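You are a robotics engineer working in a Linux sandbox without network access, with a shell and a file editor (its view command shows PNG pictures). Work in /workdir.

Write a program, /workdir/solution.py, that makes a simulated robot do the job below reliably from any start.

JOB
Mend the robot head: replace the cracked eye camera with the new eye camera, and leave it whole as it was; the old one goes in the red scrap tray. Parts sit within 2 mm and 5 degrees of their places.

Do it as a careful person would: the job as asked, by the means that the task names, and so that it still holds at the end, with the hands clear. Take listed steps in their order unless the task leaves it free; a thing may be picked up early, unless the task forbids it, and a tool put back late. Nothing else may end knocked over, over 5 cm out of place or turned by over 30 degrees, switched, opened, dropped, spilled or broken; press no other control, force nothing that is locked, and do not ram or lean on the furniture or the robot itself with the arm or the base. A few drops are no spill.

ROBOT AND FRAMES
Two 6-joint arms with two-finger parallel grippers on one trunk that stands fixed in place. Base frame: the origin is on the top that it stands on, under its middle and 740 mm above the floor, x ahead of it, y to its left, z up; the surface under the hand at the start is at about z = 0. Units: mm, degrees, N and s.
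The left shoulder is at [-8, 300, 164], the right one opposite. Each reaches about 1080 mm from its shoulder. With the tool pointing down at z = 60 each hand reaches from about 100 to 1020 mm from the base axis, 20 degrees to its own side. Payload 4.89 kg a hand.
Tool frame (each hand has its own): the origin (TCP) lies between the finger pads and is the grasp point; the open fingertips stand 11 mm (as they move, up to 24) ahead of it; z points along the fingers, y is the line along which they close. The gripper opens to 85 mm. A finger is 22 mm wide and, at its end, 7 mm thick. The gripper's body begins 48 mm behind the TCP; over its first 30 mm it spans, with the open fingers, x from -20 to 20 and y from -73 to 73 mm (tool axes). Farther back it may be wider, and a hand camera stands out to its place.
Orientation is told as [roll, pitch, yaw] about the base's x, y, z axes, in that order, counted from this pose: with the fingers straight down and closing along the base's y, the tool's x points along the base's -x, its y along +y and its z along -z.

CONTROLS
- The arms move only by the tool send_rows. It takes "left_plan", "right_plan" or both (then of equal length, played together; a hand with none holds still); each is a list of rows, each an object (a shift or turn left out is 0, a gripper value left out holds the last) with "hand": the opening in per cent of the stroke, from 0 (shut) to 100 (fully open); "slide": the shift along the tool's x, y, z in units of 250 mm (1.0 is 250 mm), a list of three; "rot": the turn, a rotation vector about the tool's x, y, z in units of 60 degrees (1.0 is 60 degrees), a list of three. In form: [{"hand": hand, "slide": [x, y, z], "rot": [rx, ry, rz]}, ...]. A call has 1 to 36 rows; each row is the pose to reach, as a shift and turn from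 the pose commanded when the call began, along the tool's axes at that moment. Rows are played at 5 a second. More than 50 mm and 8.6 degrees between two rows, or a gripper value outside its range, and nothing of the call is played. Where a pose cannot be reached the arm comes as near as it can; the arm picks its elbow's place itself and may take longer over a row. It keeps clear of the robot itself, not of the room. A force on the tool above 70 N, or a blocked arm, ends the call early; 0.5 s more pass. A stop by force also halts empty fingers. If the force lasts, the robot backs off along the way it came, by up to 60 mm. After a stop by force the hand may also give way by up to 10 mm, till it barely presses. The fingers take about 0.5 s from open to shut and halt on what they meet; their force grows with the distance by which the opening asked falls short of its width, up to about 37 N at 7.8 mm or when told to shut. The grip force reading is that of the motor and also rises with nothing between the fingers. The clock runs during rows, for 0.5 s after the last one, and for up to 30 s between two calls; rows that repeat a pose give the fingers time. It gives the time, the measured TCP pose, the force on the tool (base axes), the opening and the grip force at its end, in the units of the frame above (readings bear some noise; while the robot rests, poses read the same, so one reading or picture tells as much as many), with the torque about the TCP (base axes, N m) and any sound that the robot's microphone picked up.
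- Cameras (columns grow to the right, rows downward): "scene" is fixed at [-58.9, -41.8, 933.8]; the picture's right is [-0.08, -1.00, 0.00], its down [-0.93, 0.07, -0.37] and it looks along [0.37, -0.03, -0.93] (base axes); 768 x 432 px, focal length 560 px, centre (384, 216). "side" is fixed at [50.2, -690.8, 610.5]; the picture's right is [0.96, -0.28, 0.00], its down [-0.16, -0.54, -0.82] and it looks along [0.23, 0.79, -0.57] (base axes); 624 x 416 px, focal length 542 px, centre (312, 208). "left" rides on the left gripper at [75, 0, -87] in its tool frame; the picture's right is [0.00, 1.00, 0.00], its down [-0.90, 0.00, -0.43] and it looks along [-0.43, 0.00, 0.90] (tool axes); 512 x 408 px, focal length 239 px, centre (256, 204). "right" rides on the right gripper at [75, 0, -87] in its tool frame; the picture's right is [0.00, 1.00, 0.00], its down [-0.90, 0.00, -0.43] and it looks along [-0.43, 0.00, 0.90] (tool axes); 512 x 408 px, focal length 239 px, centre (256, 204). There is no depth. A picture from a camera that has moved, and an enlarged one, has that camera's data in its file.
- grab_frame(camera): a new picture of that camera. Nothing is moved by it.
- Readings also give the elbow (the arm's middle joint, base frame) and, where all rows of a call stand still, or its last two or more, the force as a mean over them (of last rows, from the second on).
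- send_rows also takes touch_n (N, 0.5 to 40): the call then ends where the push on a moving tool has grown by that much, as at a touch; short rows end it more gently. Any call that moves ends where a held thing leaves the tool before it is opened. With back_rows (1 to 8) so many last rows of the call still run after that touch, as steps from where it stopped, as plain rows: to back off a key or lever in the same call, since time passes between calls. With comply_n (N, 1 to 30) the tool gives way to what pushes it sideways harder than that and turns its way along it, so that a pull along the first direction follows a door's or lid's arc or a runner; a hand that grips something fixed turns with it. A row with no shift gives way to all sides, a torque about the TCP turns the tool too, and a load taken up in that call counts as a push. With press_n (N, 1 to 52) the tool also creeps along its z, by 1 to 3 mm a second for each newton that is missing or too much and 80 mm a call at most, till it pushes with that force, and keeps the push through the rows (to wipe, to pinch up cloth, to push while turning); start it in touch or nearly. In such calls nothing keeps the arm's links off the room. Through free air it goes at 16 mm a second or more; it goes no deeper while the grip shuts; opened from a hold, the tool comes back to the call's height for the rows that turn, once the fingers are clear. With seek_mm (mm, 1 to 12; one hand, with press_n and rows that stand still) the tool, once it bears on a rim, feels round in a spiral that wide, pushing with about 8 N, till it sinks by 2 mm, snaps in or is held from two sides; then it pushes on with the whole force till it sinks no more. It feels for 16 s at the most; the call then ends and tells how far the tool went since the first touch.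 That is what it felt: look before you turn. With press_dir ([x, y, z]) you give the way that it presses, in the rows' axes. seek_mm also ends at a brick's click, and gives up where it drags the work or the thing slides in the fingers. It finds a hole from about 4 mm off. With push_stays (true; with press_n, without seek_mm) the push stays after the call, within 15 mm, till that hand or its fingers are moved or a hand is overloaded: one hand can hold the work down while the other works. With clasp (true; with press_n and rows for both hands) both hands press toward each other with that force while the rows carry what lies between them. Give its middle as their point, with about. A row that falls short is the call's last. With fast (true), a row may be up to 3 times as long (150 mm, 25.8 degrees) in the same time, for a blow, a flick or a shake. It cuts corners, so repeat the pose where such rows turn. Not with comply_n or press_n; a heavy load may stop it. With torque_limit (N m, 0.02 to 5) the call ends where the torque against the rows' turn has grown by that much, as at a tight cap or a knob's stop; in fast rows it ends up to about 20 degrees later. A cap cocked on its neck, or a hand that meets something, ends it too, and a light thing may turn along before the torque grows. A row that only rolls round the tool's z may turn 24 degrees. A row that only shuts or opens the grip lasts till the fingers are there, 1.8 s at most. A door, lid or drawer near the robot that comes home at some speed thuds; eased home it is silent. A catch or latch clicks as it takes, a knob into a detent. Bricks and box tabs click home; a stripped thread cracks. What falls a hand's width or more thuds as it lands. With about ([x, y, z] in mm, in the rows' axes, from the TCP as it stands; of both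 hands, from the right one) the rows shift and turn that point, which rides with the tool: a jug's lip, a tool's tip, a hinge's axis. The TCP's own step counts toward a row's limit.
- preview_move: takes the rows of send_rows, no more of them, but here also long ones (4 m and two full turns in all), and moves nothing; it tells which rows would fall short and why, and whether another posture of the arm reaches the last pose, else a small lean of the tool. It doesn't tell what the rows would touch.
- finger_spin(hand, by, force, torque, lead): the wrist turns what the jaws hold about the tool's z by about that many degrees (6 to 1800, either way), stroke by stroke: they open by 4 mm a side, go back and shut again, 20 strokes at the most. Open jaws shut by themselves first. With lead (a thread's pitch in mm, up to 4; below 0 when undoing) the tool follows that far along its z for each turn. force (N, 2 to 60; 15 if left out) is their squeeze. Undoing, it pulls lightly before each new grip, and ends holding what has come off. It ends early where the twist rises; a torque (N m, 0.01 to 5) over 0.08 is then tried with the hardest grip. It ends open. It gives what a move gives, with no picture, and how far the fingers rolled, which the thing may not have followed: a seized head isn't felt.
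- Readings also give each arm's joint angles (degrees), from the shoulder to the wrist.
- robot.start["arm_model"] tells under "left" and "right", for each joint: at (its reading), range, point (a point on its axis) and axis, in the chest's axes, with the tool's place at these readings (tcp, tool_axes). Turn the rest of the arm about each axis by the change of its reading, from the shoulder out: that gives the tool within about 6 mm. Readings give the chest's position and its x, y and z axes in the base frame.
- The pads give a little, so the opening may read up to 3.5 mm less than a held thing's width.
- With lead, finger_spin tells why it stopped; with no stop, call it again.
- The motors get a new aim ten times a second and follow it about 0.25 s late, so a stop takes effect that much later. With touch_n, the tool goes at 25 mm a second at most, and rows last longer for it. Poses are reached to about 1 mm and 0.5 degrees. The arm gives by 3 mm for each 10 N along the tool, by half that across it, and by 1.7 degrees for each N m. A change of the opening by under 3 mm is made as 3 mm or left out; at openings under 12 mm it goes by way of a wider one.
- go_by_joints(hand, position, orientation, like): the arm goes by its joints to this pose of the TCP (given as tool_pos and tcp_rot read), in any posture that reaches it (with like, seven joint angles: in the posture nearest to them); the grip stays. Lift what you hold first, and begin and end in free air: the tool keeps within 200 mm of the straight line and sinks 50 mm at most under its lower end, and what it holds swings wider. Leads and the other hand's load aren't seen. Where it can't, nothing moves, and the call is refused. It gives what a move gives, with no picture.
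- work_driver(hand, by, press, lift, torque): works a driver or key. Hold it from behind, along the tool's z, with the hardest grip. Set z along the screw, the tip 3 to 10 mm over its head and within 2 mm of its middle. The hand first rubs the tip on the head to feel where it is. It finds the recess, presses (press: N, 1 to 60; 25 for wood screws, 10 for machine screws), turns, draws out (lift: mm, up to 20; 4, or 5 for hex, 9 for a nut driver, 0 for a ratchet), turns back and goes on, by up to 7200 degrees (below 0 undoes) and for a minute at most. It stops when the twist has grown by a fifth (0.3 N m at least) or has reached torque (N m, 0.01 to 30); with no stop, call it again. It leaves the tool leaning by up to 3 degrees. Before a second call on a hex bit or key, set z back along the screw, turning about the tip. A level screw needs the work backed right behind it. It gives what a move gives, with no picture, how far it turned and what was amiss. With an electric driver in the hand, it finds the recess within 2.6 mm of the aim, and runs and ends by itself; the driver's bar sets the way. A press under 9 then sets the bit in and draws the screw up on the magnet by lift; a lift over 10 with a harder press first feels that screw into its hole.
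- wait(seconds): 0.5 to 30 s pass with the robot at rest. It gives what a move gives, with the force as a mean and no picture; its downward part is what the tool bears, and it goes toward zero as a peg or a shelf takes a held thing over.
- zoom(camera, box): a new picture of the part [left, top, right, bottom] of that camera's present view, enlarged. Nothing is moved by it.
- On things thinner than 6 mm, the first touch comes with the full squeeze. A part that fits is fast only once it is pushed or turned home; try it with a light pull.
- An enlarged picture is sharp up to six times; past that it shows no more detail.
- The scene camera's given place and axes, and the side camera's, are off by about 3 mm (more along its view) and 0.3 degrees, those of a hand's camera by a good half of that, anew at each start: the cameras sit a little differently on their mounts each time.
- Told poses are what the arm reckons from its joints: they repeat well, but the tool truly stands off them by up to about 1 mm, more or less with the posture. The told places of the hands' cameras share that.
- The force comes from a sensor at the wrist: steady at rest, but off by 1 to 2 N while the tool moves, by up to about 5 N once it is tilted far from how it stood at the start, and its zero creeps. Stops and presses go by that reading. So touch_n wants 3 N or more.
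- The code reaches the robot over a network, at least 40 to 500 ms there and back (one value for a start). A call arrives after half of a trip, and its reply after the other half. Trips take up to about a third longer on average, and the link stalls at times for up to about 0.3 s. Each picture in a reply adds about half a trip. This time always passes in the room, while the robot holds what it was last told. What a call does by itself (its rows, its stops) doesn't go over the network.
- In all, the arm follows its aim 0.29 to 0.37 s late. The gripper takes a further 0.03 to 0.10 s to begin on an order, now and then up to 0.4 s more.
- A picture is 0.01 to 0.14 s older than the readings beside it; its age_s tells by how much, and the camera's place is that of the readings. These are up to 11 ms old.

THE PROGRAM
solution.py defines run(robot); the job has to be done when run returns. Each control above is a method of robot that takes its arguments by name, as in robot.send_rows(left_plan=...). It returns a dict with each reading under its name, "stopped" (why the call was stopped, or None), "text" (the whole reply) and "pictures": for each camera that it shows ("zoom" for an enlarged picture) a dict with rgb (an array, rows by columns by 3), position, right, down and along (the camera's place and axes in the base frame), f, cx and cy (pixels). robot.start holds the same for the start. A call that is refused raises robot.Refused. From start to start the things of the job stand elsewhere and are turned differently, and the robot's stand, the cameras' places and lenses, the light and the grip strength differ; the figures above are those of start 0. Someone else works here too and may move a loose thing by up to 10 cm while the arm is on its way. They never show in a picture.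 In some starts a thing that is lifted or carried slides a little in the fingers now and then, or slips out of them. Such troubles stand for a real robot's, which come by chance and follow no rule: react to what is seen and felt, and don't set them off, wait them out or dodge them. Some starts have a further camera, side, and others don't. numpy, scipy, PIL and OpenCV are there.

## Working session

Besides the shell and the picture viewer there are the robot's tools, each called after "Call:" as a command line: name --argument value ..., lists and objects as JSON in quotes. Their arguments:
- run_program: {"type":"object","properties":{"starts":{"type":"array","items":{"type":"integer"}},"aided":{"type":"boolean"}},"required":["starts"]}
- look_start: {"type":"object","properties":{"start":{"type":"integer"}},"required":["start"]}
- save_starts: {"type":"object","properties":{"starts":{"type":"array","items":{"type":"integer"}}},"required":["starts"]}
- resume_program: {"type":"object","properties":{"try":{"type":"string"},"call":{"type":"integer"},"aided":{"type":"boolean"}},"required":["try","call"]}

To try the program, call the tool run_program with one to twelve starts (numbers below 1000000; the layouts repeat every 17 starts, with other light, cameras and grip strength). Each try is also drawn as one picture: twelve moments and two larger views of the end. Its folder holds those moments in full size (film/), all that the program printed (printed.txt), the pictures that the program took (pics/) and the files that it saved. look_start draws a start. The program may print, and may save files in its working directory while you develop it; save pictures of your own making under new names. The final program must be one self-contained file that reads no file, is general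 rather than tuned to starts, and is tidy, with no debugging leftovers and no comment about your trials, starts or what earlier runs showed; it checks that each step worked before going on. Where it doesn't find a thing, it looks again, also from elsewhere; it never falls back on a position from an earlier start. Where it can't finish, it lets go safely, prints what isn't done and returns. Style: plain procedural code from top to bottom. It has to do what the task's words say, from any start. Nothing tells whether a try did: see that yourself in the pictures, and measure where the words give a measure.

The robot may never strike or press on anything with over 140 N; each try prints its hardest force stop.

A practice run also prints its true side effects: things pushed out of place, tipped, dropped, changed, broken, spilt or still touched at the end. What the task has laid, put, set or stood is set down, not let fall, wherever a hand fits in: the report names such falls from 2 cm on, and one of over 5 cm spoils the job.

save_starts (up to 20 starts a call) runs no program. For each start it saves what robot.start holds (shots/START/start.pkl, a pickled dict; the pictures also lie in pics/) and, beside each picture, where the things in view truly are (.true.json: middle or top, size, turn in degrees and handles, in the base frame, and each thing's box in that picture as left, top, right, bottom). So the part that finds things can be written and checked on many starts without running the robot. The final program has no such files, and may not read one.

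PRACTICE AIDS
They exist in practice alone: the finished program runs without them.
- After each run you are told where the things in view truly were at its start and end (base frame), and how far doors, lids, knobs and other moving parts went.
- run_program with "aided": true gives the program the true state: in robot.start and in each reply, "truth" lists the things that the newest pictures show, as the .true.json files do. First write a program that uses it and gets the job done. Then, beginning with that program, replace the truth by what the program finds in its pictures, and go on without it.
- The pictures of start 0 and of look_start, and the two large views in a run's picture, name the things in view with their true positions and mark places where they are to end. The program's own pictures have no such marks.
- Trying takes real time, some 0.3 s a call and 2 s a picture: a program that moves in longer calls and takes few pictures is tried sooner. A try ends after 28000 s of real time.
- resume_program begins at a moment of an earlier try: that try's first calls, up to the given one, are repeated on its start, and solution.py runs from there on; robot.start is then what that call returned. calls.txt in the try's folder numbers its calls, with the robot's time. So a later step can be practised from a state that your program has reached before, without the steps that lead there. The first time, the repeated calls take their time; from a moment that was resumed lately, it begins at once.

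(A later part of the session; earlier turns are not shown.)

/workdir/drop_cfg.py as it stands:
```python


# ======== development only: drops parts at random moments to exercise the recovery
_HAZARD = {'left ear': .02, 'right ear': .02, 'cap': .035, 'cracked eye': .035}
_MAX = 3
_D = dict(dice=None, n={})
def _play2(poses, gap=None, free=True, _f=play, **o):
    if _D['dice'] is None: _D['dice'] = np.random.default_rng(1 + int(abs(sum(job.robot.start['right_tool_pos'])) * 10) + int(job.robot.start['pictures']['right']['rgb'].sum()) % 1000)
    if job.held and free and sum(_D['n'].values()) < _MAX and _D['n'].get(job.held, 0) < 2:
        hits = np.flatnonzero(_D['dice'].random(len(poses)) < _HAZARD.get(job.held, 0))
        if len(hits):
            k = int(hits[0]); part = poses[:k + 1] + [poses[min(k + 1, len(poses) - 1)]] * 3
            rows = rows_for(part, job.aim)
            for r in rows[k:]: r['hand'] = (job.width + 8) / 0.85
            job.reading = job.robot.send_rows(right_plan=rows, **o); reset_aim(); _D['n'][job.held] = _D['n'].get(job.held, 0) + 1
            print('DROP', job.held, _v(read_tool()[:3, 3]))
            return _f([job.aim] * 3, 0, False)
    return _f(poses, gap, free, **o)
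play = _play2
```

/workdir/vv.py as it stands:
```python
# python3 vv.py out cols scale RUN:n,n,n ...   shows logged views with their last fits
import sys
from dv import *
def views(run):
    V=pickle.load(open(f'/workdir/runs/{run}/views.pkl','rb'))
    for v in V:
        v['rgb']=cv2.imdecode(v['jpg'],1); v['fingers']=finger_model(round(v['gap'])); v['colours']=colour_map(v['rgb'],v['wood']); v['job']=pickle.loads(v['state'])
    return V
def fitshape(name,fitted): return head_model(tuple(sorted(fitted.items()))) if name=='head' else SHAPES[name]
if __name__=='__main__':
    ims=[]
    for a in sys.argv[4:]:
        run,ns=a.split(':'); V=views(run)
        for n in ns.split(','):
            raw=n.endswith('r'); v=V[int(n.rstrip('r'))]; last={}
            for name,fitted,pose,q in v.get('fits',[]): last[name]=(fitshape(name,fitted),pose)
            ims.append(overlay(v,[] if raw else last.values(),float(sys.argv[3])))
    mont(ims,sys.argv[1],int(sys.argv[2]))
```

```bash
cd /workdir && cat st.py build.py mkdrop.sh drop.py rep.py
```

```text
import sys,re,glob
import numpy as np
# summary of fit qualities and insertion forces
for f in sorted(sum((glob.glob(f'/workdir/runs/{a}*/log.txt') for a in sys.argv[1:]),[])):
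    L=open(f).read().splitlines(); out=[]; cur=None
    for l in L:
        m=re.search(r'\] > (\w+) ?(.*)',l)
        if m:
            if cur: out.append(cur)
            cur=dict(n=m[1]+' '+m[2],side=0,down=0,up=0,q=[]) if m[1] in('put_in','pull_out') else None
        elif cur:
            m=re.search(r'play n\d+ C .* F (\S+) (\S+) (\S+)',l)
            if m:
                F=np.array([float(x) for x in m.groups()]); cur['side']=max(cur['side'],np.hypot(*F[:2])); cur['down']=max(cur['down'],F[2]); cur['up']=min(cur['up'],F[2])
            m=re.search(r'fit (.*) views .* q (\S+)',l)
            if m: cur['q'].append(float(m[2]))
    if cur: out.append(cur)
    print(f.split('/')[-2],' | '.join(f"{c['n'].replace('put_in ','+').replace('pull_out ','-')} s{c['side']:.0f} {c['down'] if 'put' in c['n'] else c['up']:.0f}N q{min(c['q'],default=0):.2f}" for c in out))
import glob,sys
s=''.join(open(f).read() for f in sorted(glob.glob('/workdir/src/*.py')))
if 'final' not in sys.argv: s+=open('/workdir/hook.py').read()
for f in sys.argv[1:]:
    if f.endswith('.py'): s+=open(f).read()
open('/workdir/solution.py','w').write(s); compile(s,'solution.py','exec'); print(len(s.splitlines()),'lines')
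#!/bin/bash
# mkdrop.sh "hazard dict" max seed
sed "s/HAZARD_DICT/$1/; s/MAX_DROPS/$2/; s/SEED/$3/" drop.py > drop_cfg.py && python3 build.py drop_cfg.py


# ======== development only: drops parts at random moments to exercise the recovery
_HAZARD = HAZARD_DICT
_MAX = MAX_DROPS
_D = dict(dice=None, n={})
def _play2(poses, gap=None, free=True, _f=play, **o):
    if _D['dice'] is None: _D['dice'] = np.random.default_rng(SEED + int(abs(sum(job.robot.start['right_tool_pos'])) * 10) + int(job.robot.start['pictures']['right']['rgb'].sum()) % 1000)
    if job.held and free and sum(_D['n'].values()) < _MAX and _D['n'].get(job.held, 0) < 2:
        hits = np.flatnonzero(_D['dice'].random(len(poses)) < _HAZARD.get(job.held, 0))
        if len(hits):
            k = int(hits[0]); part = poses[:k + 1] + [poses[min(k + 1, len(poses) - 1)]] * 3
            rows = rows_for(part, job.aim)
            for r in rows[k:]: r['hand'] = (job.width + 8) / 0.85
            job.reading = job.robot.send_rows(right_plan=rows, **o); reset_aim(); _D['n'][job.held] = _D['n'].get(job.held, 0) + 1
            print('DROP', job.held, _v(read_tool()[:3, 3]))
            return _f([job.aim] * 3, 0, False)
    return _f(poses, gap, free, **o)
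play = _play2
# compact report of a batch: python3 rep.py 024
import sys,glob,re
for d in sorted(glob.glob(f'/workdir/runs/{sys.argv[1]}_start*')):
    try: L=open(d+'/log.txt').read().splitlines()
    except: continue
    qs=[(float(m.group(2)),m.group(1)) for l in L for m in [re.search(r'fit (.*) views .* q ([-\d.]+)',l)] if m and m.group(1) not in('tray','board','leaflet')]
    F=[abs(float(x)) for l in L for m in [re.search(r' F (\S+) (\S+) (\S+)',l)] if m for x in m.groups()]
    print(d.split('/')[-1],'maxF',max(F),'low q',sorted(qs)[:4],'refused',sum('preview:' in l for l in L),'examines',sum('> examine' in l for l in L),'pickups',sum('> pick_up' in l for l in L))
```

```bash
cd /workdir && python3 build.py && awk 'length>120' src/*.py
```

```text
1873 lines
    attitudes.sort(key=lambda attitude: lean_of(attitude @ inverse(job.grip)) * (tilt(attitude) > 0) + setback(attitude))
```

Call:
run_program --starts '[46,51,52,53,54,55]' --aided true

```text
start 46: the program ran to its end; ended at 488 s after 366 calls; force stops 0; side effects: none; picture: runs/027_start46/film.png
truly, at the start (base frame, mm): robot head middle [216.0, 10.0, 56.0], turned -159.0 degrees; skull cap middle [225.0, -11.0, 101.0], turned -159.0 degrees; eye camera middle [142.0, -232.0, 23.0], turned 170.0 degrees; pointed ear middle [264.0, -20.0, 127.0], turned -159.0 degrees; pointed ear middle [202.0, -44.0, 127.0], turned -159.0 degrees; head scrap top [176.0, 208.0, 4.0], turned -70.0 degrees; head leaflet middle [481.0, 108.0, 133.0], turned -86.0 degrees; spare eye board middle [184.0, -213.0, 14.0], turned -82.0 degrees; motor card board middle [490.0, 240.0, 614.0], turned -90.0 degrees; red scrap tray middle [176.0, 208.0, 14.0], turned -70.0 degrees; fuse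 and relay board middle [490.0, -240.0, 614.0], turned -90.0 degrees; leg controller chassis middle [490.0, 0.0, 645.0], turned 0.0 degrees
truly, at the end (base frame, mm): robot head middle [216.0, 10.0, 56.0], turned -159.0 degrees; skull cap middle [225.0, -11.0, 101.0], turned -159.0 degrees; eye camera middle [193.0, 13.0, 89.0], turned -159.0 degrees; pointed ear middle [263.0, -20.0, 127.0], turned -160.0 degrees; pointed ear middle [202.0, -44.0, 127.0], turned -159.0 degrees; cracked eye camera middle [188.0, 183.0, 16.0], turned -60.0 degrees; head scrap top [176.0, 208.0, 4.0], turned -70.0 degrees; head leaflet middle [481.0, 108.0, 133.0], turned -86.0 degrees; spare eye board middle [184.0, -213.0, 14.0], turned -82.0 degrees; motor card board middle [490.0, 240.0, 614.0], turned -90.0 degrees; red scrap tray middle [176.0, 208.0, 14.0], turned -70.0 degrees; fuse and relay board middle [490.0, -240.0, 614.0], turned -90.0 degrees
t482 c361 The head is mended and the cracked eye is in the tray.
calls 366 views 76 real 881s

start 51: the program ran to its end; ended at 644 s after 419 calls; force stops 0; side effects: none; picture: runs/027_start51/film.png
truly, at the start (base frame, mm): robot head middle [233.0, -79.0, 56.0], turned -137.0 degrees; skull cap middle [248.0, -96.0, 101.0], turned -137.0 degrees; eye camera middle [241.0, -56.0, 89.0], turned -137.0 degrees; eye camera middle [221.0, -233.0, 14.0], turned 172.0 degrees; pointed ear middle [288.0, -89.0, 127.0], turned -137.0 degrees; pointed ear middle [239.0, -134.0, 127.0], turned -137.0 degrees; cracked eye camera middle [210.0, -85.0, 89.0], turned -137.0 degrees; head scrap top [284.0, 137.0, 4.0], turned -87.0 degrees; purple motor card middle [532.0, 103.0, 635.0], turned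 -90.0 degrees; purple motor card middle [532.0, 159.0, 635.0], turned -90.0 degrees; purple motor card middle [532.0, 215.0, 635.0], turned -90.0 degrees; motor card board middle [590.0, 190.0, 614.0], turned -90.0 degrees; spare eye board middle [283.0, -278.0, 14.0], turned -98.0 degrees; purple motor card middle [532.0, 271.0, 635.0], turned -90.0 degrees; orange clamp bar middle [598.0, 190.0, 623.0], turned -90.0 degrees; leg controller chassis middle [590.0, -50.0, 645.0], turned 0.0 degrees
truly, at the end (base frame, mm): robot head middle [233.0, -79.0, 56.0], turned -137.0 degrees; skull cap middle [248.0, -96.0, 101.0], turned -137.0 degrees; eye camera middle [240.0, -57.0, 89.0], turned -137.0 degrees; eye camera middle [210.0, -85.0, 89.0], turned -136.0 degrees; pointed ear middle [287.0, -90.0, 127.0], turned -137.0 degrees; pointed ear middle [239.0, -134.0, 127.0], turned -138.0 degrees; cracked eye camera middle [277.0, 145.0, 16.0], turned -140.0 degrees; head scrap top [284.0, 137.0, 4.0], turned -87.0 degrees; spare eye board middle [283.0, -278.0, 14.0], turned -98.0 degrees; red scrap tray middle [284.0, 137.0, 14.0], turned -87.0 degrees; purple motor card middle [532.0, 271.0, 635.0], turned -90.0 degrees; motor card board middle [590.0, 190.0, 614.0], turned -90.0 degrees; purple motor card middle [532.0, 215.0, 635.0], turned -90.0 degrees; head leaflet middle [583.0, -33.0, 133.0], turned -82.0 degrees; orange clamp bar middle [598.0, 190.0, 623.0], turned -90.0 degrees; purple motor card middle [532.0, 159.0, 635.0], turned -90.0 degrees
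t105 c64 Trouble: the new eye slipped out of the fingers.
t431 c272 Trouble: the hand met something on its way down.
t636 c414 The head is mended and the cracked eye is in the tray.
calls 419 views 88 real 1083s

start 52: the program ran to its end; ended at 555 s after 381 calls; force stops 0; side effects: none; picture: runs/027_start52/film.png
truly, at the start (base frame, mm): robot head middle [174.0, -3.0, 56.0], turned -105.0 degrees; skull cap middle [196.0, -9.0, 101.0], turned -105.0 degrees; eye camera middle [169.0, 20.0, 89.0], turned -105.0 degrees; eye camera middle [192.0, -218.0, 23.0], turned -139.0 degrees; pointed ear middle [226.0, 17.0, 127.0], turned -105.0 degrees; pointed ear middle [209.0, -47.0, 127.0], turned -105.0 degrees; cracked eye camera middle [158.0, -21.0, 89.0], turned -105.0 degrees; head scrap top [246.0, 233.0, 4.0], turned -121.0 degrees; head leaflet middle [545.0, 61.0, 133.0], turned -87.0 degrees; motor card board middle [540.0, 240.0, 614.0], turned -90.0 degrees; spare eye board middle [227.0, -175.0, 14.0], turned -118.0 degrees; red scrap tray middle [246.0, 233.0, 14.0], turned -121.0 degrees
truly, at the end (base frame, mm): robot head middle [174.0, -3.0, 56.0], turned -105.0 degrees; skull cap middle [197.0, -9.0, 101.0], turned -105.0 degrees; eye camera middle [158.0, -21.0, 89.0], turned -106.0 degrees; pointed ear middle [226.0, 17.0, 127.0], turned -105.0 degrees; pointed ear middle [209.0, -47.0, 127.0], turned -105.0 degrees; cracked eye camera middle [236.0, 235.0, 16.0], turned -100.0 degrees; head scrap top [246.0, 233.0, 4.0], turned -121.0 degrees; spare eye board middle [227.0, -175.0, 14.0], turned -118.0 degrees; head leaflet middle [545.0, 61.0, 133.0], turned -87.0 degrees; red scrap tray middle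 [246.0, 233.0, 14.0], turned -121.0 degrees; motor card board middle [540.0, 240.0, 614.0], turned -90.0 degrees
t235 c156 Trouble: the cap slipped out of the fingers.
t548 c376 The head is mended and the cracked eye is in the tray.
calls 381 views 79 real 976s

start 53: the program ran to its end; ended at 507 s after 365 calls; force stops 0; side effects: none; picture: runs/027_start53/film.png
truly, at the start (base frame, mm): robot head middle [265.0, -45.0, 56.0], turned -116.0 degrees; skull cap middle [286.0, -55.0, 101.0], turned -116.0 degrees; eye camera middle [265.0, -21.0, 89.0], turned -116.0 degrees; eye camera middle [223.0, -304.0, 23.0], turned 72.0 degrees; pointed ear middle [320.0, -35.0, 127.0], turned -116.0 degrees; pointed ear middle [291.0, -94.0, 127.0], turned -116.0 degrees; cracked eye camera middle [246.0, -58.0, 89.0], turned -116.0 degrees; head scrap top [220.0, 160.0, 4.0], turned -84.0 degrees; green blade fuse middle [478.0, -256.0, 628.0], turned -90.0 degrees; leg controller chassis middle [540.0, -100.0, 645.0], turned 0.0 degrees; red scrap tray middle [220.0, 160.0, 14.0], turned -84.0 degrees; fuse and relay board middle [540.0, -340.0, 614.0], turned -90.0 degrees; head leaflet middle [532.0, -27.0, 133.0], turned -79.0 degrees; motor card board middle [540.0, 140.0, 614.0], turned -90.0 degrees; purple motor card middle [482.0, 165.0, 635.0], turned -90.0 degrees; purple motor card middle [482.0, 109.0, 635.0], turned -90.0 degrees
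truly, at the end (base frame, mm): robot head middle [265.0, -45.0, 56.0], turned -116.0 degrees; skull cap middle [286.0, -55.0, 101.0], turned -116.0 degrees; eye camera middle [265.0, -21.0, 89.0], turned -116.0 degrees; eye camera middle [246.0, -58.0, 89.0], turned -116.0 degrees; pointed ear middle [320.0, -35.0, 127.0], turned -117.0 degrees; pointed ear middle [291.0, -94.0, 127.0], turned -117.0 degrees; cracked eye camera middle [209.0, 161.0, 16.0], turned -100.0 degrees; head scrap top [220.0, 160.0, 4.0], turned -84.0 degrees; spare eye board middle [206.0, -352.0, 14.0], turned -104.0 degrees; red scrap tray middle [220.0, 160.0, 14.0], turned -84.0 degrees; head leaflet middle [532.0, -27.0, 133.0], turned -79.0 degrees; purple motor card middle [482.0, 221.0, 635.0], turned -90.0 degrees; motor card board middle [540.0, 140.0, 614.0], turned -90.0 degrees; purple motor card middle [482.0, 165.0, 635.0], turned -90.0 degrees; orange clamp bar middle [548.0, 140.0, 623.0], turned -90.0 degrees; green blade fuse middle [478.0, -256.0, 628.0], turned -90.0 degrees
t500 c360 The head is mended and the cracked eye is in the tray.
calls 365 views 76 real 915s

start 54: the program ran to its end; ended at 642 s after 398 calls; force stops 0; side effects: none; picture: runs/027_start54/film.png
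truly, at the start (base frame, mm): robot head middle [248.0, -67.0, 56.0], turned -45.0 degrees; skull cap middle [265.0, -51.0, 101.0], turned -45.0 degrees; eye camera middle [226.0, -60.0, 89.0], turned -45.0 degrees; eye camera middle [203.0, -220.0, 15.0], turned -163.0 degrees; pointed ear middle [257.0, -12.0, 127.0], turned -45.0 degrees; pointed ear middle [304.0, -58.0, 127.0], turned -45.0 degrees; cracked eye camera middle [256.0, -89.0, 89.0], turned -45.0 degrees; head scrap top [244.0, 135.0, 4.0], turned -94.0 degrees; red scrap tray middle [244.0, 135.0, 14.0], turned -94.0 degrees; fuse and relay board middle [590.0, -290.0, 614.0], turned -90.0 degrees; leg controller chassis middle [590.0, -50.0, 645.0], turned 0.0 degrees; head leaflet middle [587.0, -121.0, 133.0], turned -78.0 degrees; spare eye board middle [283.0, -244.0, 14.0], turned -89.0 degrees; motor card board middle [590.0, 190.0, 614.0], turned -90.0 degrees
truly, at the end (base frame, mm): robot head middle [248.0, -67.0, 56.0], turned -45.0 degrees; skull cap middle [264.0, -50.0, 101.0], turned -45.0 degrees; eye camera middle [226.0, -60.0, 89.0], turned -45.0 degrees; eye camera middle [256.0, -89.0, 89.0], turned -45.0 degrees; pointed ear middle [257.0, -12.0, 127.0], turned -45.0 degrees; pointed ear middle [304.0, -58.0, 127.0], turned -45.0 degrees; head scrap top [244.0, 135.0, 4.0], turned -94.0 degrees; spare eye board middle [283.0, -244.0, 14.0], turned -89.0 degrees; red scrap tray middle [244.0, 135.0, 14.0], turned -94.0 degrees; head leaflet middle [587.0, -121.0, 133.0], turned -78.0 degrees; motor card board middle [590.0, 190.0, 614.0], turned -90.0 degrees
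t633 c393 The head is mended and the cracked eye is in the tray.
calls 398 views 82 real 1060s

start 55: the program ran to its end; ended at 400 s after 339 calls; force stops 0; side effects: none; picture: runs/027_start55/film.png
truly, at the start (base frame, mm): robot head middle [213.0, -54.0, 56.0], turned -61.0 degrees; skull cap middle [233.0, -43.0, 101.0], turned -61.0 degrees; eye camera middle [193.0, -41.0, 89.0], turned -61.0 degrees; eye camera middle [198.0, -292.0, 23.0], turned 51.0 degrees; pointed ear middle [236.0, -3.0, 127.0], turned -61.0 degrees; pointed ear middle [269.0, -61.0, 127.0], turned -61.0 degrees; cracked eye camera middle [214.0, -78.0, 89.0], turned -61.0 degrees; head scrap top [203.0, 149.0, 4.0], turned -90.0 degrees; head leaflet middle [544.0, -207.0, 133.0], turned -81.0 degrees; red scrap tray middle [203.0, 149.0, 14.0], turned -90.0 degrees; spare eye board middle [238.0, -290.0, 14.0], turned -87.0 degrees
truly, at the end (base frame, mm): robot head middle [213.0, -54.0, 56.0], turned -61.0 degrees; skull cap middle [233.0, -43.0, 101.0], turned -61.0 degrees; eye camera middle [193.0, -41.0, 89.0], turned -61.0 degrees; eye camera middle [214.0, -78.0, 89.0], turned -61.0 degrees; pointed ear middle [236.0, -3.0, 127.0], turned -61.0 degrees; pointed ear middle [269.0, -61.0, 127.0], turned -60.0 degrees; cracked eye camera middle [189.0, 141.0, 16.0], turned -60.0 degrees; head scrap top [203.0, 149.0, 4.0], turned -90.0 degrees; spare eye board middle [238.0, -290.0, 14.0], turned -87.0 degrees; head leaflet middle [544.0, -207.0, 133.0], turned -81.0 degrees; red scrap tray middle [203.0, 149.0, 14.0], turned -90.0 degrees
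t395 c334 The head is mended and the cracked eye is in the tray.
calls 339 views 74 real 754s
```

```bash
cd /workdir && python3 rep.py 027; grep -v '   play' runs/027_start54/log.txt | grep -A8 "pull_out cracked" | cut -c1-150; grep -B14 -A3 "met something" runs/027_start51/log.txt | cut -c1-210; grep -E "fit board|fit new" runs/027_start53/log.txt | cut -c1-130 | head
```

```text
027_start46 maxF 16.6 low q [(0.76, 'cracked eye'), (0.78, 'new eye'), (0.8, 'cap'), (0.81, 'cracked eye')] refused 2 examines 1 pickups 6
027_start51 maxF 16.0 low q [(0.76, 'cracked eye'), (0.77, 'head'), (0.77, 'new eye'), (0.8, 'cracked eye')] refused 0 examines 2 pickups 6
027_start52 maxF 16.5 low q [(0.72, 'head'), (0.79, 'cracked eye'), (0.8, 'cracked eye'), (0.8, 'head')] refused 0 examines 2 pickups 6
027_start53 maxF 18.6 low q [(0.78, 'cap'), (0.79, 'cap'), (0.8, 'cracked eye'), (0.81, 'head')] refused 0 examines 1 pickups 6
027_start54 maxF 15.9 low q [(0.37, 'cracked eye'), (0.73, 'new eye'), (0.77, 'new eye'), (0.79, 'cap')] refused 18 examines 3 pickups 6
027_start55 maxF 19.1 low q [(0.21, 'cracked eye'), (0.79, 'cap'), (0.81, 'cap'), (0.82, 'cracked eye')] refused 0 examines 2 pickups 5
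[341 c216] > pull_out cracked eye
[341 c217]   grasp cracked eye use 0 width 24 gap 29.5 in part 0.0 0.0 15.1 0.0 0.0 90.0 lean 0
[345 c220]   fit head views [43] q 0.87 -> 265.5 -49.6 -0.3 0.1 -0.0 -44.7 moved 0.5 0.1
[348 c222]   fit head views [44] q 0.85 -> 265.6 -49.8 -0.3 0.2 -0.1 -44.7 moved 0.4 0.2
[348 c223]   fit cracked eye views [45] q 0.90 -> 260.6 -84.4 91.7 0.9 -0.2 -44.8 moved 0.3 0.7
[366 c235] > set_down
[377 c241]   fit cracked eye views [47] q 0.85 -> 250.1 141.0 53.9 1.7 -0.1 -40.1 moved 0.7 1.7
[377 c241]   grip -0.1 0.2 15.7 0.0 1.7 89.9
[387 c246]   fit cracked eye views [48] q 0.37 -> 241.7 131.0 21.5 32.1 -0.6 -40.0 moved 12.9 31.9
[411 c260] > put_in new eye
[414 c262]    play n5   to 396.0 -30.9 161.1 0.5 -23.1 154.9 err -0.2 0.2 0.2 0.3d F 0.0 1.6 -0.9 T -0.23 0.08 0.06 gap 24.0/None 40.6N
[419 c263]    play n17   to 288.5 -76.0 161.1 20.9 8.9 29.2 err -0.1 -0.1 -0.6 0.2d F 0.6 1.8 -0.4 T -0.24 0.13 0.11 gap 24.0/None 41.1N
[422 c264]    play n11   to 225.3 -102.5 161.1 0.0 23.1 -47.4 err 0.2 0.1 -0.8 0.3d F 1.2 1.4 -0.7 T -0.17 0.21 0.10 gap 24.0/None 41.1N
[423 c265]    play n2  {'touch_n': 7} to 225.3 -102.5 157.5 0.0 23.1 -47.4 err 0.2 -0.0 -0.1 0.3d F 1.1 1.9 -0.3 T -0.28 0.18 0.15 gap 24.0/None 40.8N
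[423 c266]   fit head views [53] q 0.85 -> 247.2 -95.3 -0.2 -0.2 -0.1 -137.4 moved 0.7 0.2
[423 c267]   fit new eye views [54] q 0.82 -> 219.2 -95.5 148.7 1.1 0.2 -137.5 moved 4.3 1.3
[423 c267]   grip 0.2 9.3 8.2 -0.0 24.5 90.4
[427 c268]    play n2  {'touch_n': 7} to 219.2 -96.1 130.8 -0.1 24.6 -47.0 err -0.3 0.3 -0.2 0.2d F 0.8 1.9 -0.3 T -0.27 0.14 0.10 gap 24.0/None 41.1N
[427 c269]   fit head views [55] q 0.84 -> 247.4 -95.3 -0.6 -0.2 -0.1 -137.4 moved 0.6 0.2
[427 c270]   fit new eye views [56] q 0.83 -> 212.2 -89.1 119.0 0.5 0.2 -137.5 moved 3.3 0.7
[427 c270]   grip -0.4 9.2 11.3 -0.1 25.2 90.3
[429 c271]    play n2   to 219.9 -95.7 130.7 -0.2 25.4 -47.1 err 0.2 -0.3 -0.1 0.2d F 0.9 2.2 -0.4 T -0.28 0.17 0.14 gap 24.0/None 41.0N
[431 c272]    play n2  {'touch_n': 7} to 219.9 -95.7 115.5 -0.2 25.4 -47.1 err 0.1 0.3 5.6 0.2d F 1.4 1.9 -0.1 T -0.27 0.16 0.10 gap 24.0/None 41.1N stopped in row 2 (right hand): the force on the tool changed 
[431 c272] PRINT Trouble: the hand met something on its way down.
[431 c272] > recover
[433 c274]    play n2 C {'touch_n': 15} to 220.0 -95.4 121.1 -0.0 25.3 -47.0 err 0.0 0.0 0.0 0.0d F 1.4 1.7 -0.5 T -0.25 0.22 0.12 gap 24.0/None 40.7N
[436 c275]    play n5 C {'touch_n': 15} to 220.0 -95.4 156.1 -0.0 25.3 -47.0 err 0.0 -0.4 -0.1 0.0d F 0.5 2.1 -1.1 T -0.26 0.14 0.09 gap 24.0/None 40.7N
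[16 c14]   fit board views [0, 1, 2] q 0.79 -> 205.2 -353.0 0.3 0.1 0.2 -103.8 moved 1.4 0.9
[34 c30]   fit board views [0, 1, 2] q 0.75 -> 206.4 -351.9 -0.8 0.4 -0.1 -103.6 moved 1.9 0.5
[46 c42]   fit board views [7, 8, 9] q 0.73 -> 205.7 -351.9 -0.4 0.0 -0.0 -103.5 moved 0.8 0.1
[46 c42]   fit new eye views [7, 8, 9] q 0.91 -> 220.9 -297.5 22.1 175.5 -88.7 165.1 moved 0.0 0.0
[61 c49]   fit new eye views [10] q 0.91 -> 221.0 -297.3 22.6 135.4 -88.8 -154.4 moved 0.6 1.0
[70 c54]   fit new eye views [11] q 0.91 -> 220.9 -297.4 48.1 174.2 -89.2 167.2 moved 0.4 0.7
[77 c60]   fit new eye views [13] q 0.93 -> 245.5 -208.2 47.2 84.4 -89.8 -124.4 moved 0.1 0.4
[87 c65]   fit new eye views [14] q 0.90 -> 245.6 -207.7 12.0 75.8 -89.6 -115.6 moved 0.5 0.3
[101 c72]   fit new eye views [15] q 0.94 -> 245.1 -208.1 12.0 -3.8 -89.1 -36.1 moved 0.7 0.9
[110 c77]   fit new eye views [16] q 0.91 -> 244.3 -208.4 37.2 -4.3 -88.8 -35.5 moved 0.5 0.4
```

View /workdir/runs/027_start54/film.png

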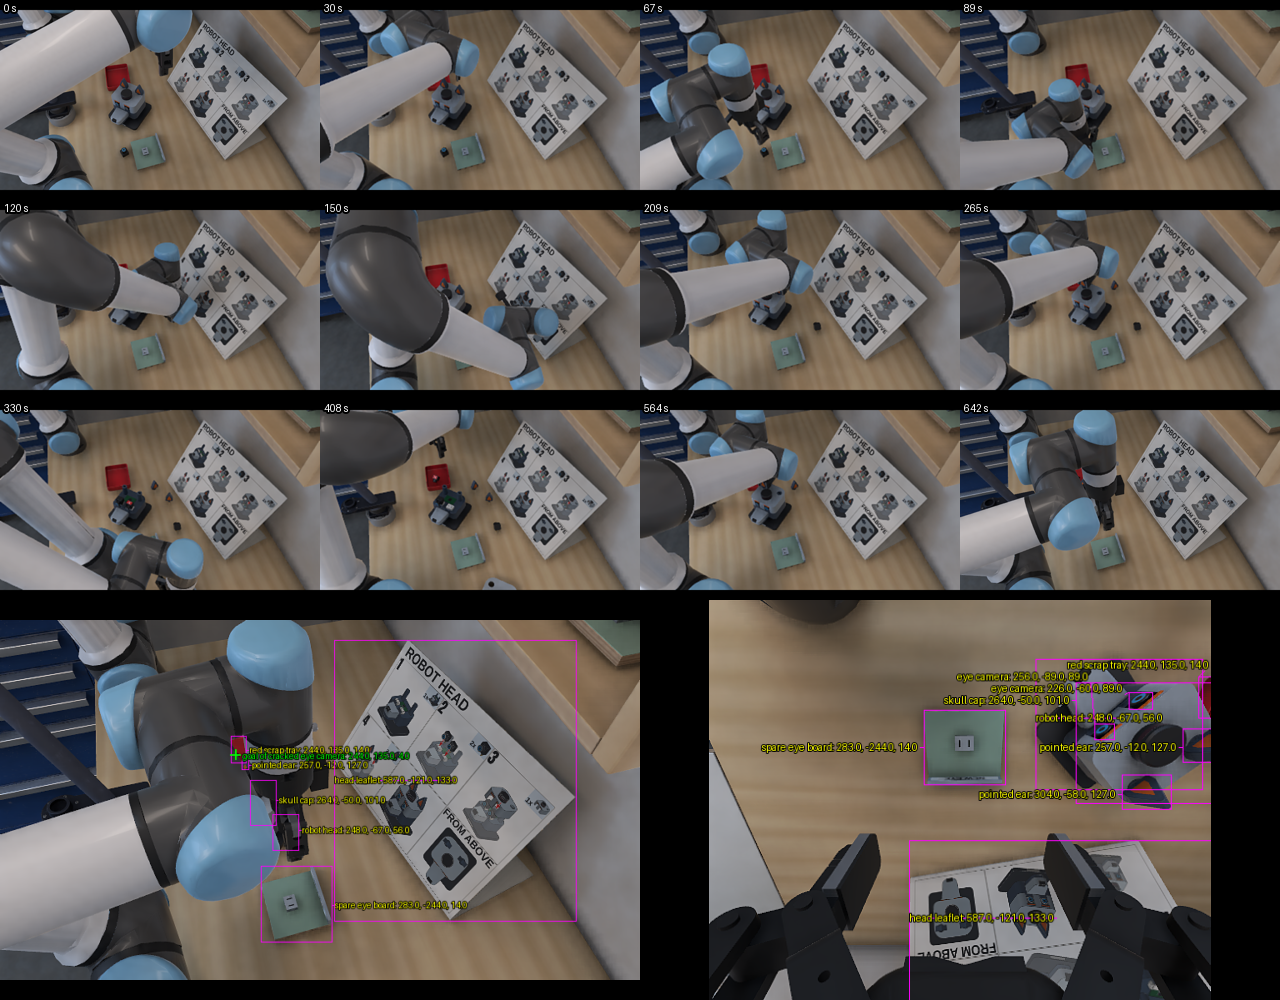

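```bash
cd /workdir && grep -n "" runs/027_start51/log.txt | awk -F'[][]' '{split($2,a," "); if (a[1]>=385 && a[1]<=500) print}' | grep -E "grip|grasp|PRINT|> |touch_n|heard" | cut -d: -f2- | cut -c1-200; python3 vv.py m1.png 3 0.8 027_start51:52,54,56
```

```text
[386 c247]   fit cracked eye views [50] q 0.80 -> 278.4 143.2 21.8 31.7 -0.2 -139.8 moved 14.7 31.4
[386 c247] > make_handy new eye
[386 c248]   grasp new eye use 0 width 24 gap 35 in part 0.0 3.1 17.3 0.0 10.0 90.0 lean 22
[386 c248] > pick_up new eye
[386 c249]   grasp new eye use 0 width 24 gap 35 in part 0.0 3.1 17.3 0.0 10.0 90.0 lean 22
[402 c254]    play n3  {'touch_n': 7} to 411.9 -37.9 79.0 1.0 -22.1 153.9 err 0.2 -0.7 0.3 0.3d F 0.1 1.8 -0.5 T -0.24 0.06 0.10 gap 34.8/35 0.0N
[402 c255]   fit new eye views [51] q 0.86 -> 389.7 -28.1 18.5 33.1 0.5 65.1 moved 0.5 1.3
[407 c257]    play n3  {'touch_n': 7} to 396.0 -30.9 34.7 0.5 -23.0 154.9 err 0.0 -0.2 0.3 0.3d F 0.5 1.6 -0.2 T -0.24 0.12 0.12 gap 34.8/None 0.0N
[411 c259]    play n7  {'touch_n': 12} to 396.0 -30.9 59.7 0.5 -23.0 154.9 err 0.3 0.2 -0.2 0.3d F 0.5 1.4 -0.6 T -0.20 0.11 0.07 gap 24.0/None 40.6N
[411 c260]   fit new eye views [52] q 0.77 -> 392.6 -29.0 45.1 46.3 0.3 65.3 moved 3.8 13.2
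[411 c260]   grip 0.0 7.9 12.5 0.0 23.2 90.0
[411 c260] > put_in new eye
[423 c265]    play n2  {'touch_n': 7} to 225.3 -102.5 157.5 0.0 23.1 -47.4 err 0.2 -0.0 -0.1 0.3d F 1.1 1.9 -0.3 T -0.28 0.18 0.15 gap 24.0/None 40.8N
[423 c266]   fit head views [53] q 0.85 -> 247.2 -95.3 -0.2 -0.2 -0.1 -137.4 moved 0.7 0.2
[423 c267]   fit new eye views [54] q 0.82 -> 219.2 -95.5 148.7 1.1 0.2 -137.5 moved 4.3 1.3
[423 c267]   grip 0.2 9.3 8.2 -0.0 24.5 90.4
[427 c268]    play n2  {'touch_n': 7} to 219.2 -96.1 130.8 -0.1 24.6 -47.0 err -0.3 0.3 -0.2 0.2d F 0.8 1.9 -0.3 T -0.27 0.14 0.10 gap 24.0/None 41.1N
[427 c269]   fit head views [55] q 0.84 -> 247.4 -95.3 -0.6 -0.2 -0.1 -137.4 moved 0.6 0.2
[427 c270]   fit new eye views [56] q 0.83 -> 212.2 -89.1 119.0 0.5 0.2 -137.5 moved 3.3 0.7
[427 c270]   grip -0.4 9.2 11.3 -0.1 25.2 90.3
[431 c272]    play n2  {'touch_n': 7} to 219.9 -95.7 115.5 -0.2 25.4 -47.1 err 0.1 0.3 5.6 0.2d F 1.4 1.9 -0.1 T -0.27 0.16 0.10 gap 24.0/None 41.1N stopped in row 2 (right hand): the force on the too
[431 c272] PRINT Trouble: the hand met something on its way down.
[431 c272] > recover
[433 c274]    play n2 C {'touch_n': 15} to 220.0 -95.4 121.1 -0.0 25.3 -47.0 err 0.0 0.0 0.0 0.0d F 1.4 1.7 -0.5 T -0.25 0.22 0.12 gap 24.0/None 40.7N
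[436 c275]    play n5 C {'touch_n': 15} to 220.0 -95.4 156.1 -0.0 25.3 -47.0 err 0.0 -0.4 -0.1 0.0d F 0.5 2.1 -1.1 T -0.26 0.14 0.09 gap 24.0/None 40.7N
[436 c275] > survey
[450 c288]   fit head views [57, 58, 59] q 0.82 -> 248.1 -95.5 -0.2 0.1 0.1 -137.2 moved 0.7 0.3
[450 c288]   fit tray views [57, 58, 59] q 0.76 -> 284.1 137.2 -1.4 -0.4 -0.2 92.4 moved 1.4 0.6
[450 c288]   fit board views [57, 58, 59] q 0.80 -> 282.5 -277.0 -0.8 0.2 0.2 -98.3 moved 0.9 0.3
[450 c288]   fit leaflet views [57, 58, 59] q 0.92 -> 583.6 -33.8 2.2 -0.7 -0.0 -82.6 moved 2.6 0.9
[450 c288] > put_in new eye
[456 c291]    play n2  {'touch_n': 7} to 226.7 -103.0 156.7 -0.0 25.0 -46.8 err 0.3 0.2 -0.2 0.3d F 0.8 2.3 -0.2 T -0.33 0.14 0.14 gap 24.0/None 40.5N
[456 c292]   fit head views [60] q 0.85 -> 247.0 -95.3 -0.2 -0.2 -0.1 -137.4 moved 1.2 0.3
[456 c293]   fit new eye views [61] q 0.91 -> 219.1 -95.0 135.7 -8.7 0.5 -137.4 moved 9.4 8.7
[456 c293]   grip -0.5 7.2 22.0 -0.3 16.5 90.4
[459 c294]    play n3  {'touch_n': 7} to 218.1 -94.0 144.5 -0.4 16.6 -47.0 err 0.2 0.3 0.4 0.2d F 0.6 1.6 -0.4 T -0.26 0.12 0.05 gap 24.0/None 40.4N
[459 c295]   fit head views [62] q 0.86 -> 247.5 -95.5 -0.0 -0.1 0.0 -137.3 moved 0.5 0.2
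[459 c296]   fit new eye views [63] q 0.91 -> 212.7 -88.6 122.3 -0.5 -0.0 -137.4 moved 0.4 0.3
[459 c296]   grip -0.4 7.0 22.4 -0.4 16.2 90.4
[463 c298]    play n2  {'touch_n': 7} to 218.2 -94.2 127.1 -0.4 16.3 -46.8 err -0.3 -0.1 0.1 0.4d F 0.5 1.6 0.0 T -0.25 0.09 0.07 gap 24.0/None 40.7N
[466 c299]    play n14 C {'touch_n': 5} to 218.2 -94.2 111.8 -0.4 16.3 -46.8 err 0.4 0.2 9.6 0.4d F 0.9 1.6 0.9 T -0.22 0.10 0.06 gap 24.0/None 40.7N stopped in row 8 (right hand): the force on the to
[474 c306]    play n1 C  to 218.1 -94.9 112.3 -0.4 16.6 -47.0 err 0.5 0.3 3.3 0.5d F 1.2 2.9 8.0 T -0.18 0.18 0.07 gap 24.0/None 41.1N heard: snap
[480 c310]   fit head views [64] q 0.92 -> 247.6 -95.7 -0.5 -0.1 -0.1 -137.4 moved 0.6 0.2
[480 c311]   fit new eye views [65] q 0.92 -> 213.5 -89.3 93.4 -0.5 -0.2 -136.9 moved 1.4 0.7
[480 c311] > make_handy cap
[480 c312]   grasp cap use 0 width 40 gap 51 in part 0.0 -12.0 63.5 0.0 0.0 90.0 lean 0
[480 c312] > pick_up cap
[480 c313]   grasp cap use 0 width 40 gap 51 in part 0.0 -12.0 63.5 0.0 0.0 90.0 lean 0
[488 c316]    play n3  {'touch_n': 7} to 427.0 -376.1 111.1 0.1 -0.0 -50.1 err -0.2 0.4 0.8 0.1d F 0.3 0.5 0.1 T -0.10 0.05 0.02 gap 50.8/51 0.1N
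[488 c317]   fit cap views [66] q 0.85 -> 434.6 -385.2 -0.4 -0.1 0.0 -140.1 moved 0.2 0.2
[493 c319]    play n3  {'touch_n': 7} to 427.0 -376.1 63.1 0.0 0.1 -50.1 err -0.1 0.4 0.0 0.2d F 0.1 0.8 -0.2 T -0.13 0.03 0.01 gap 50.8/None 0.1N
[497 c321]    play n7  {'touch_n': 12} to 427.0 -376.0 88.1 0.0 0.1 -50.1 err -0.5 0.0 0.1 0.2d F -0.2 1.0 -1.4 T -0.15 -0.01 0.01 gap 40.0/None 40.4N
[497 c322]   fit cap views [67] q 0.83 -> 434.6 -385.9 24.0 0.0 0.0 -140.1 moved 1.0 0.2
[497 c322]   grip -0.0 -12.8 63.9 0.1 0.1 90.1
[497 c322] > put_in cap
```

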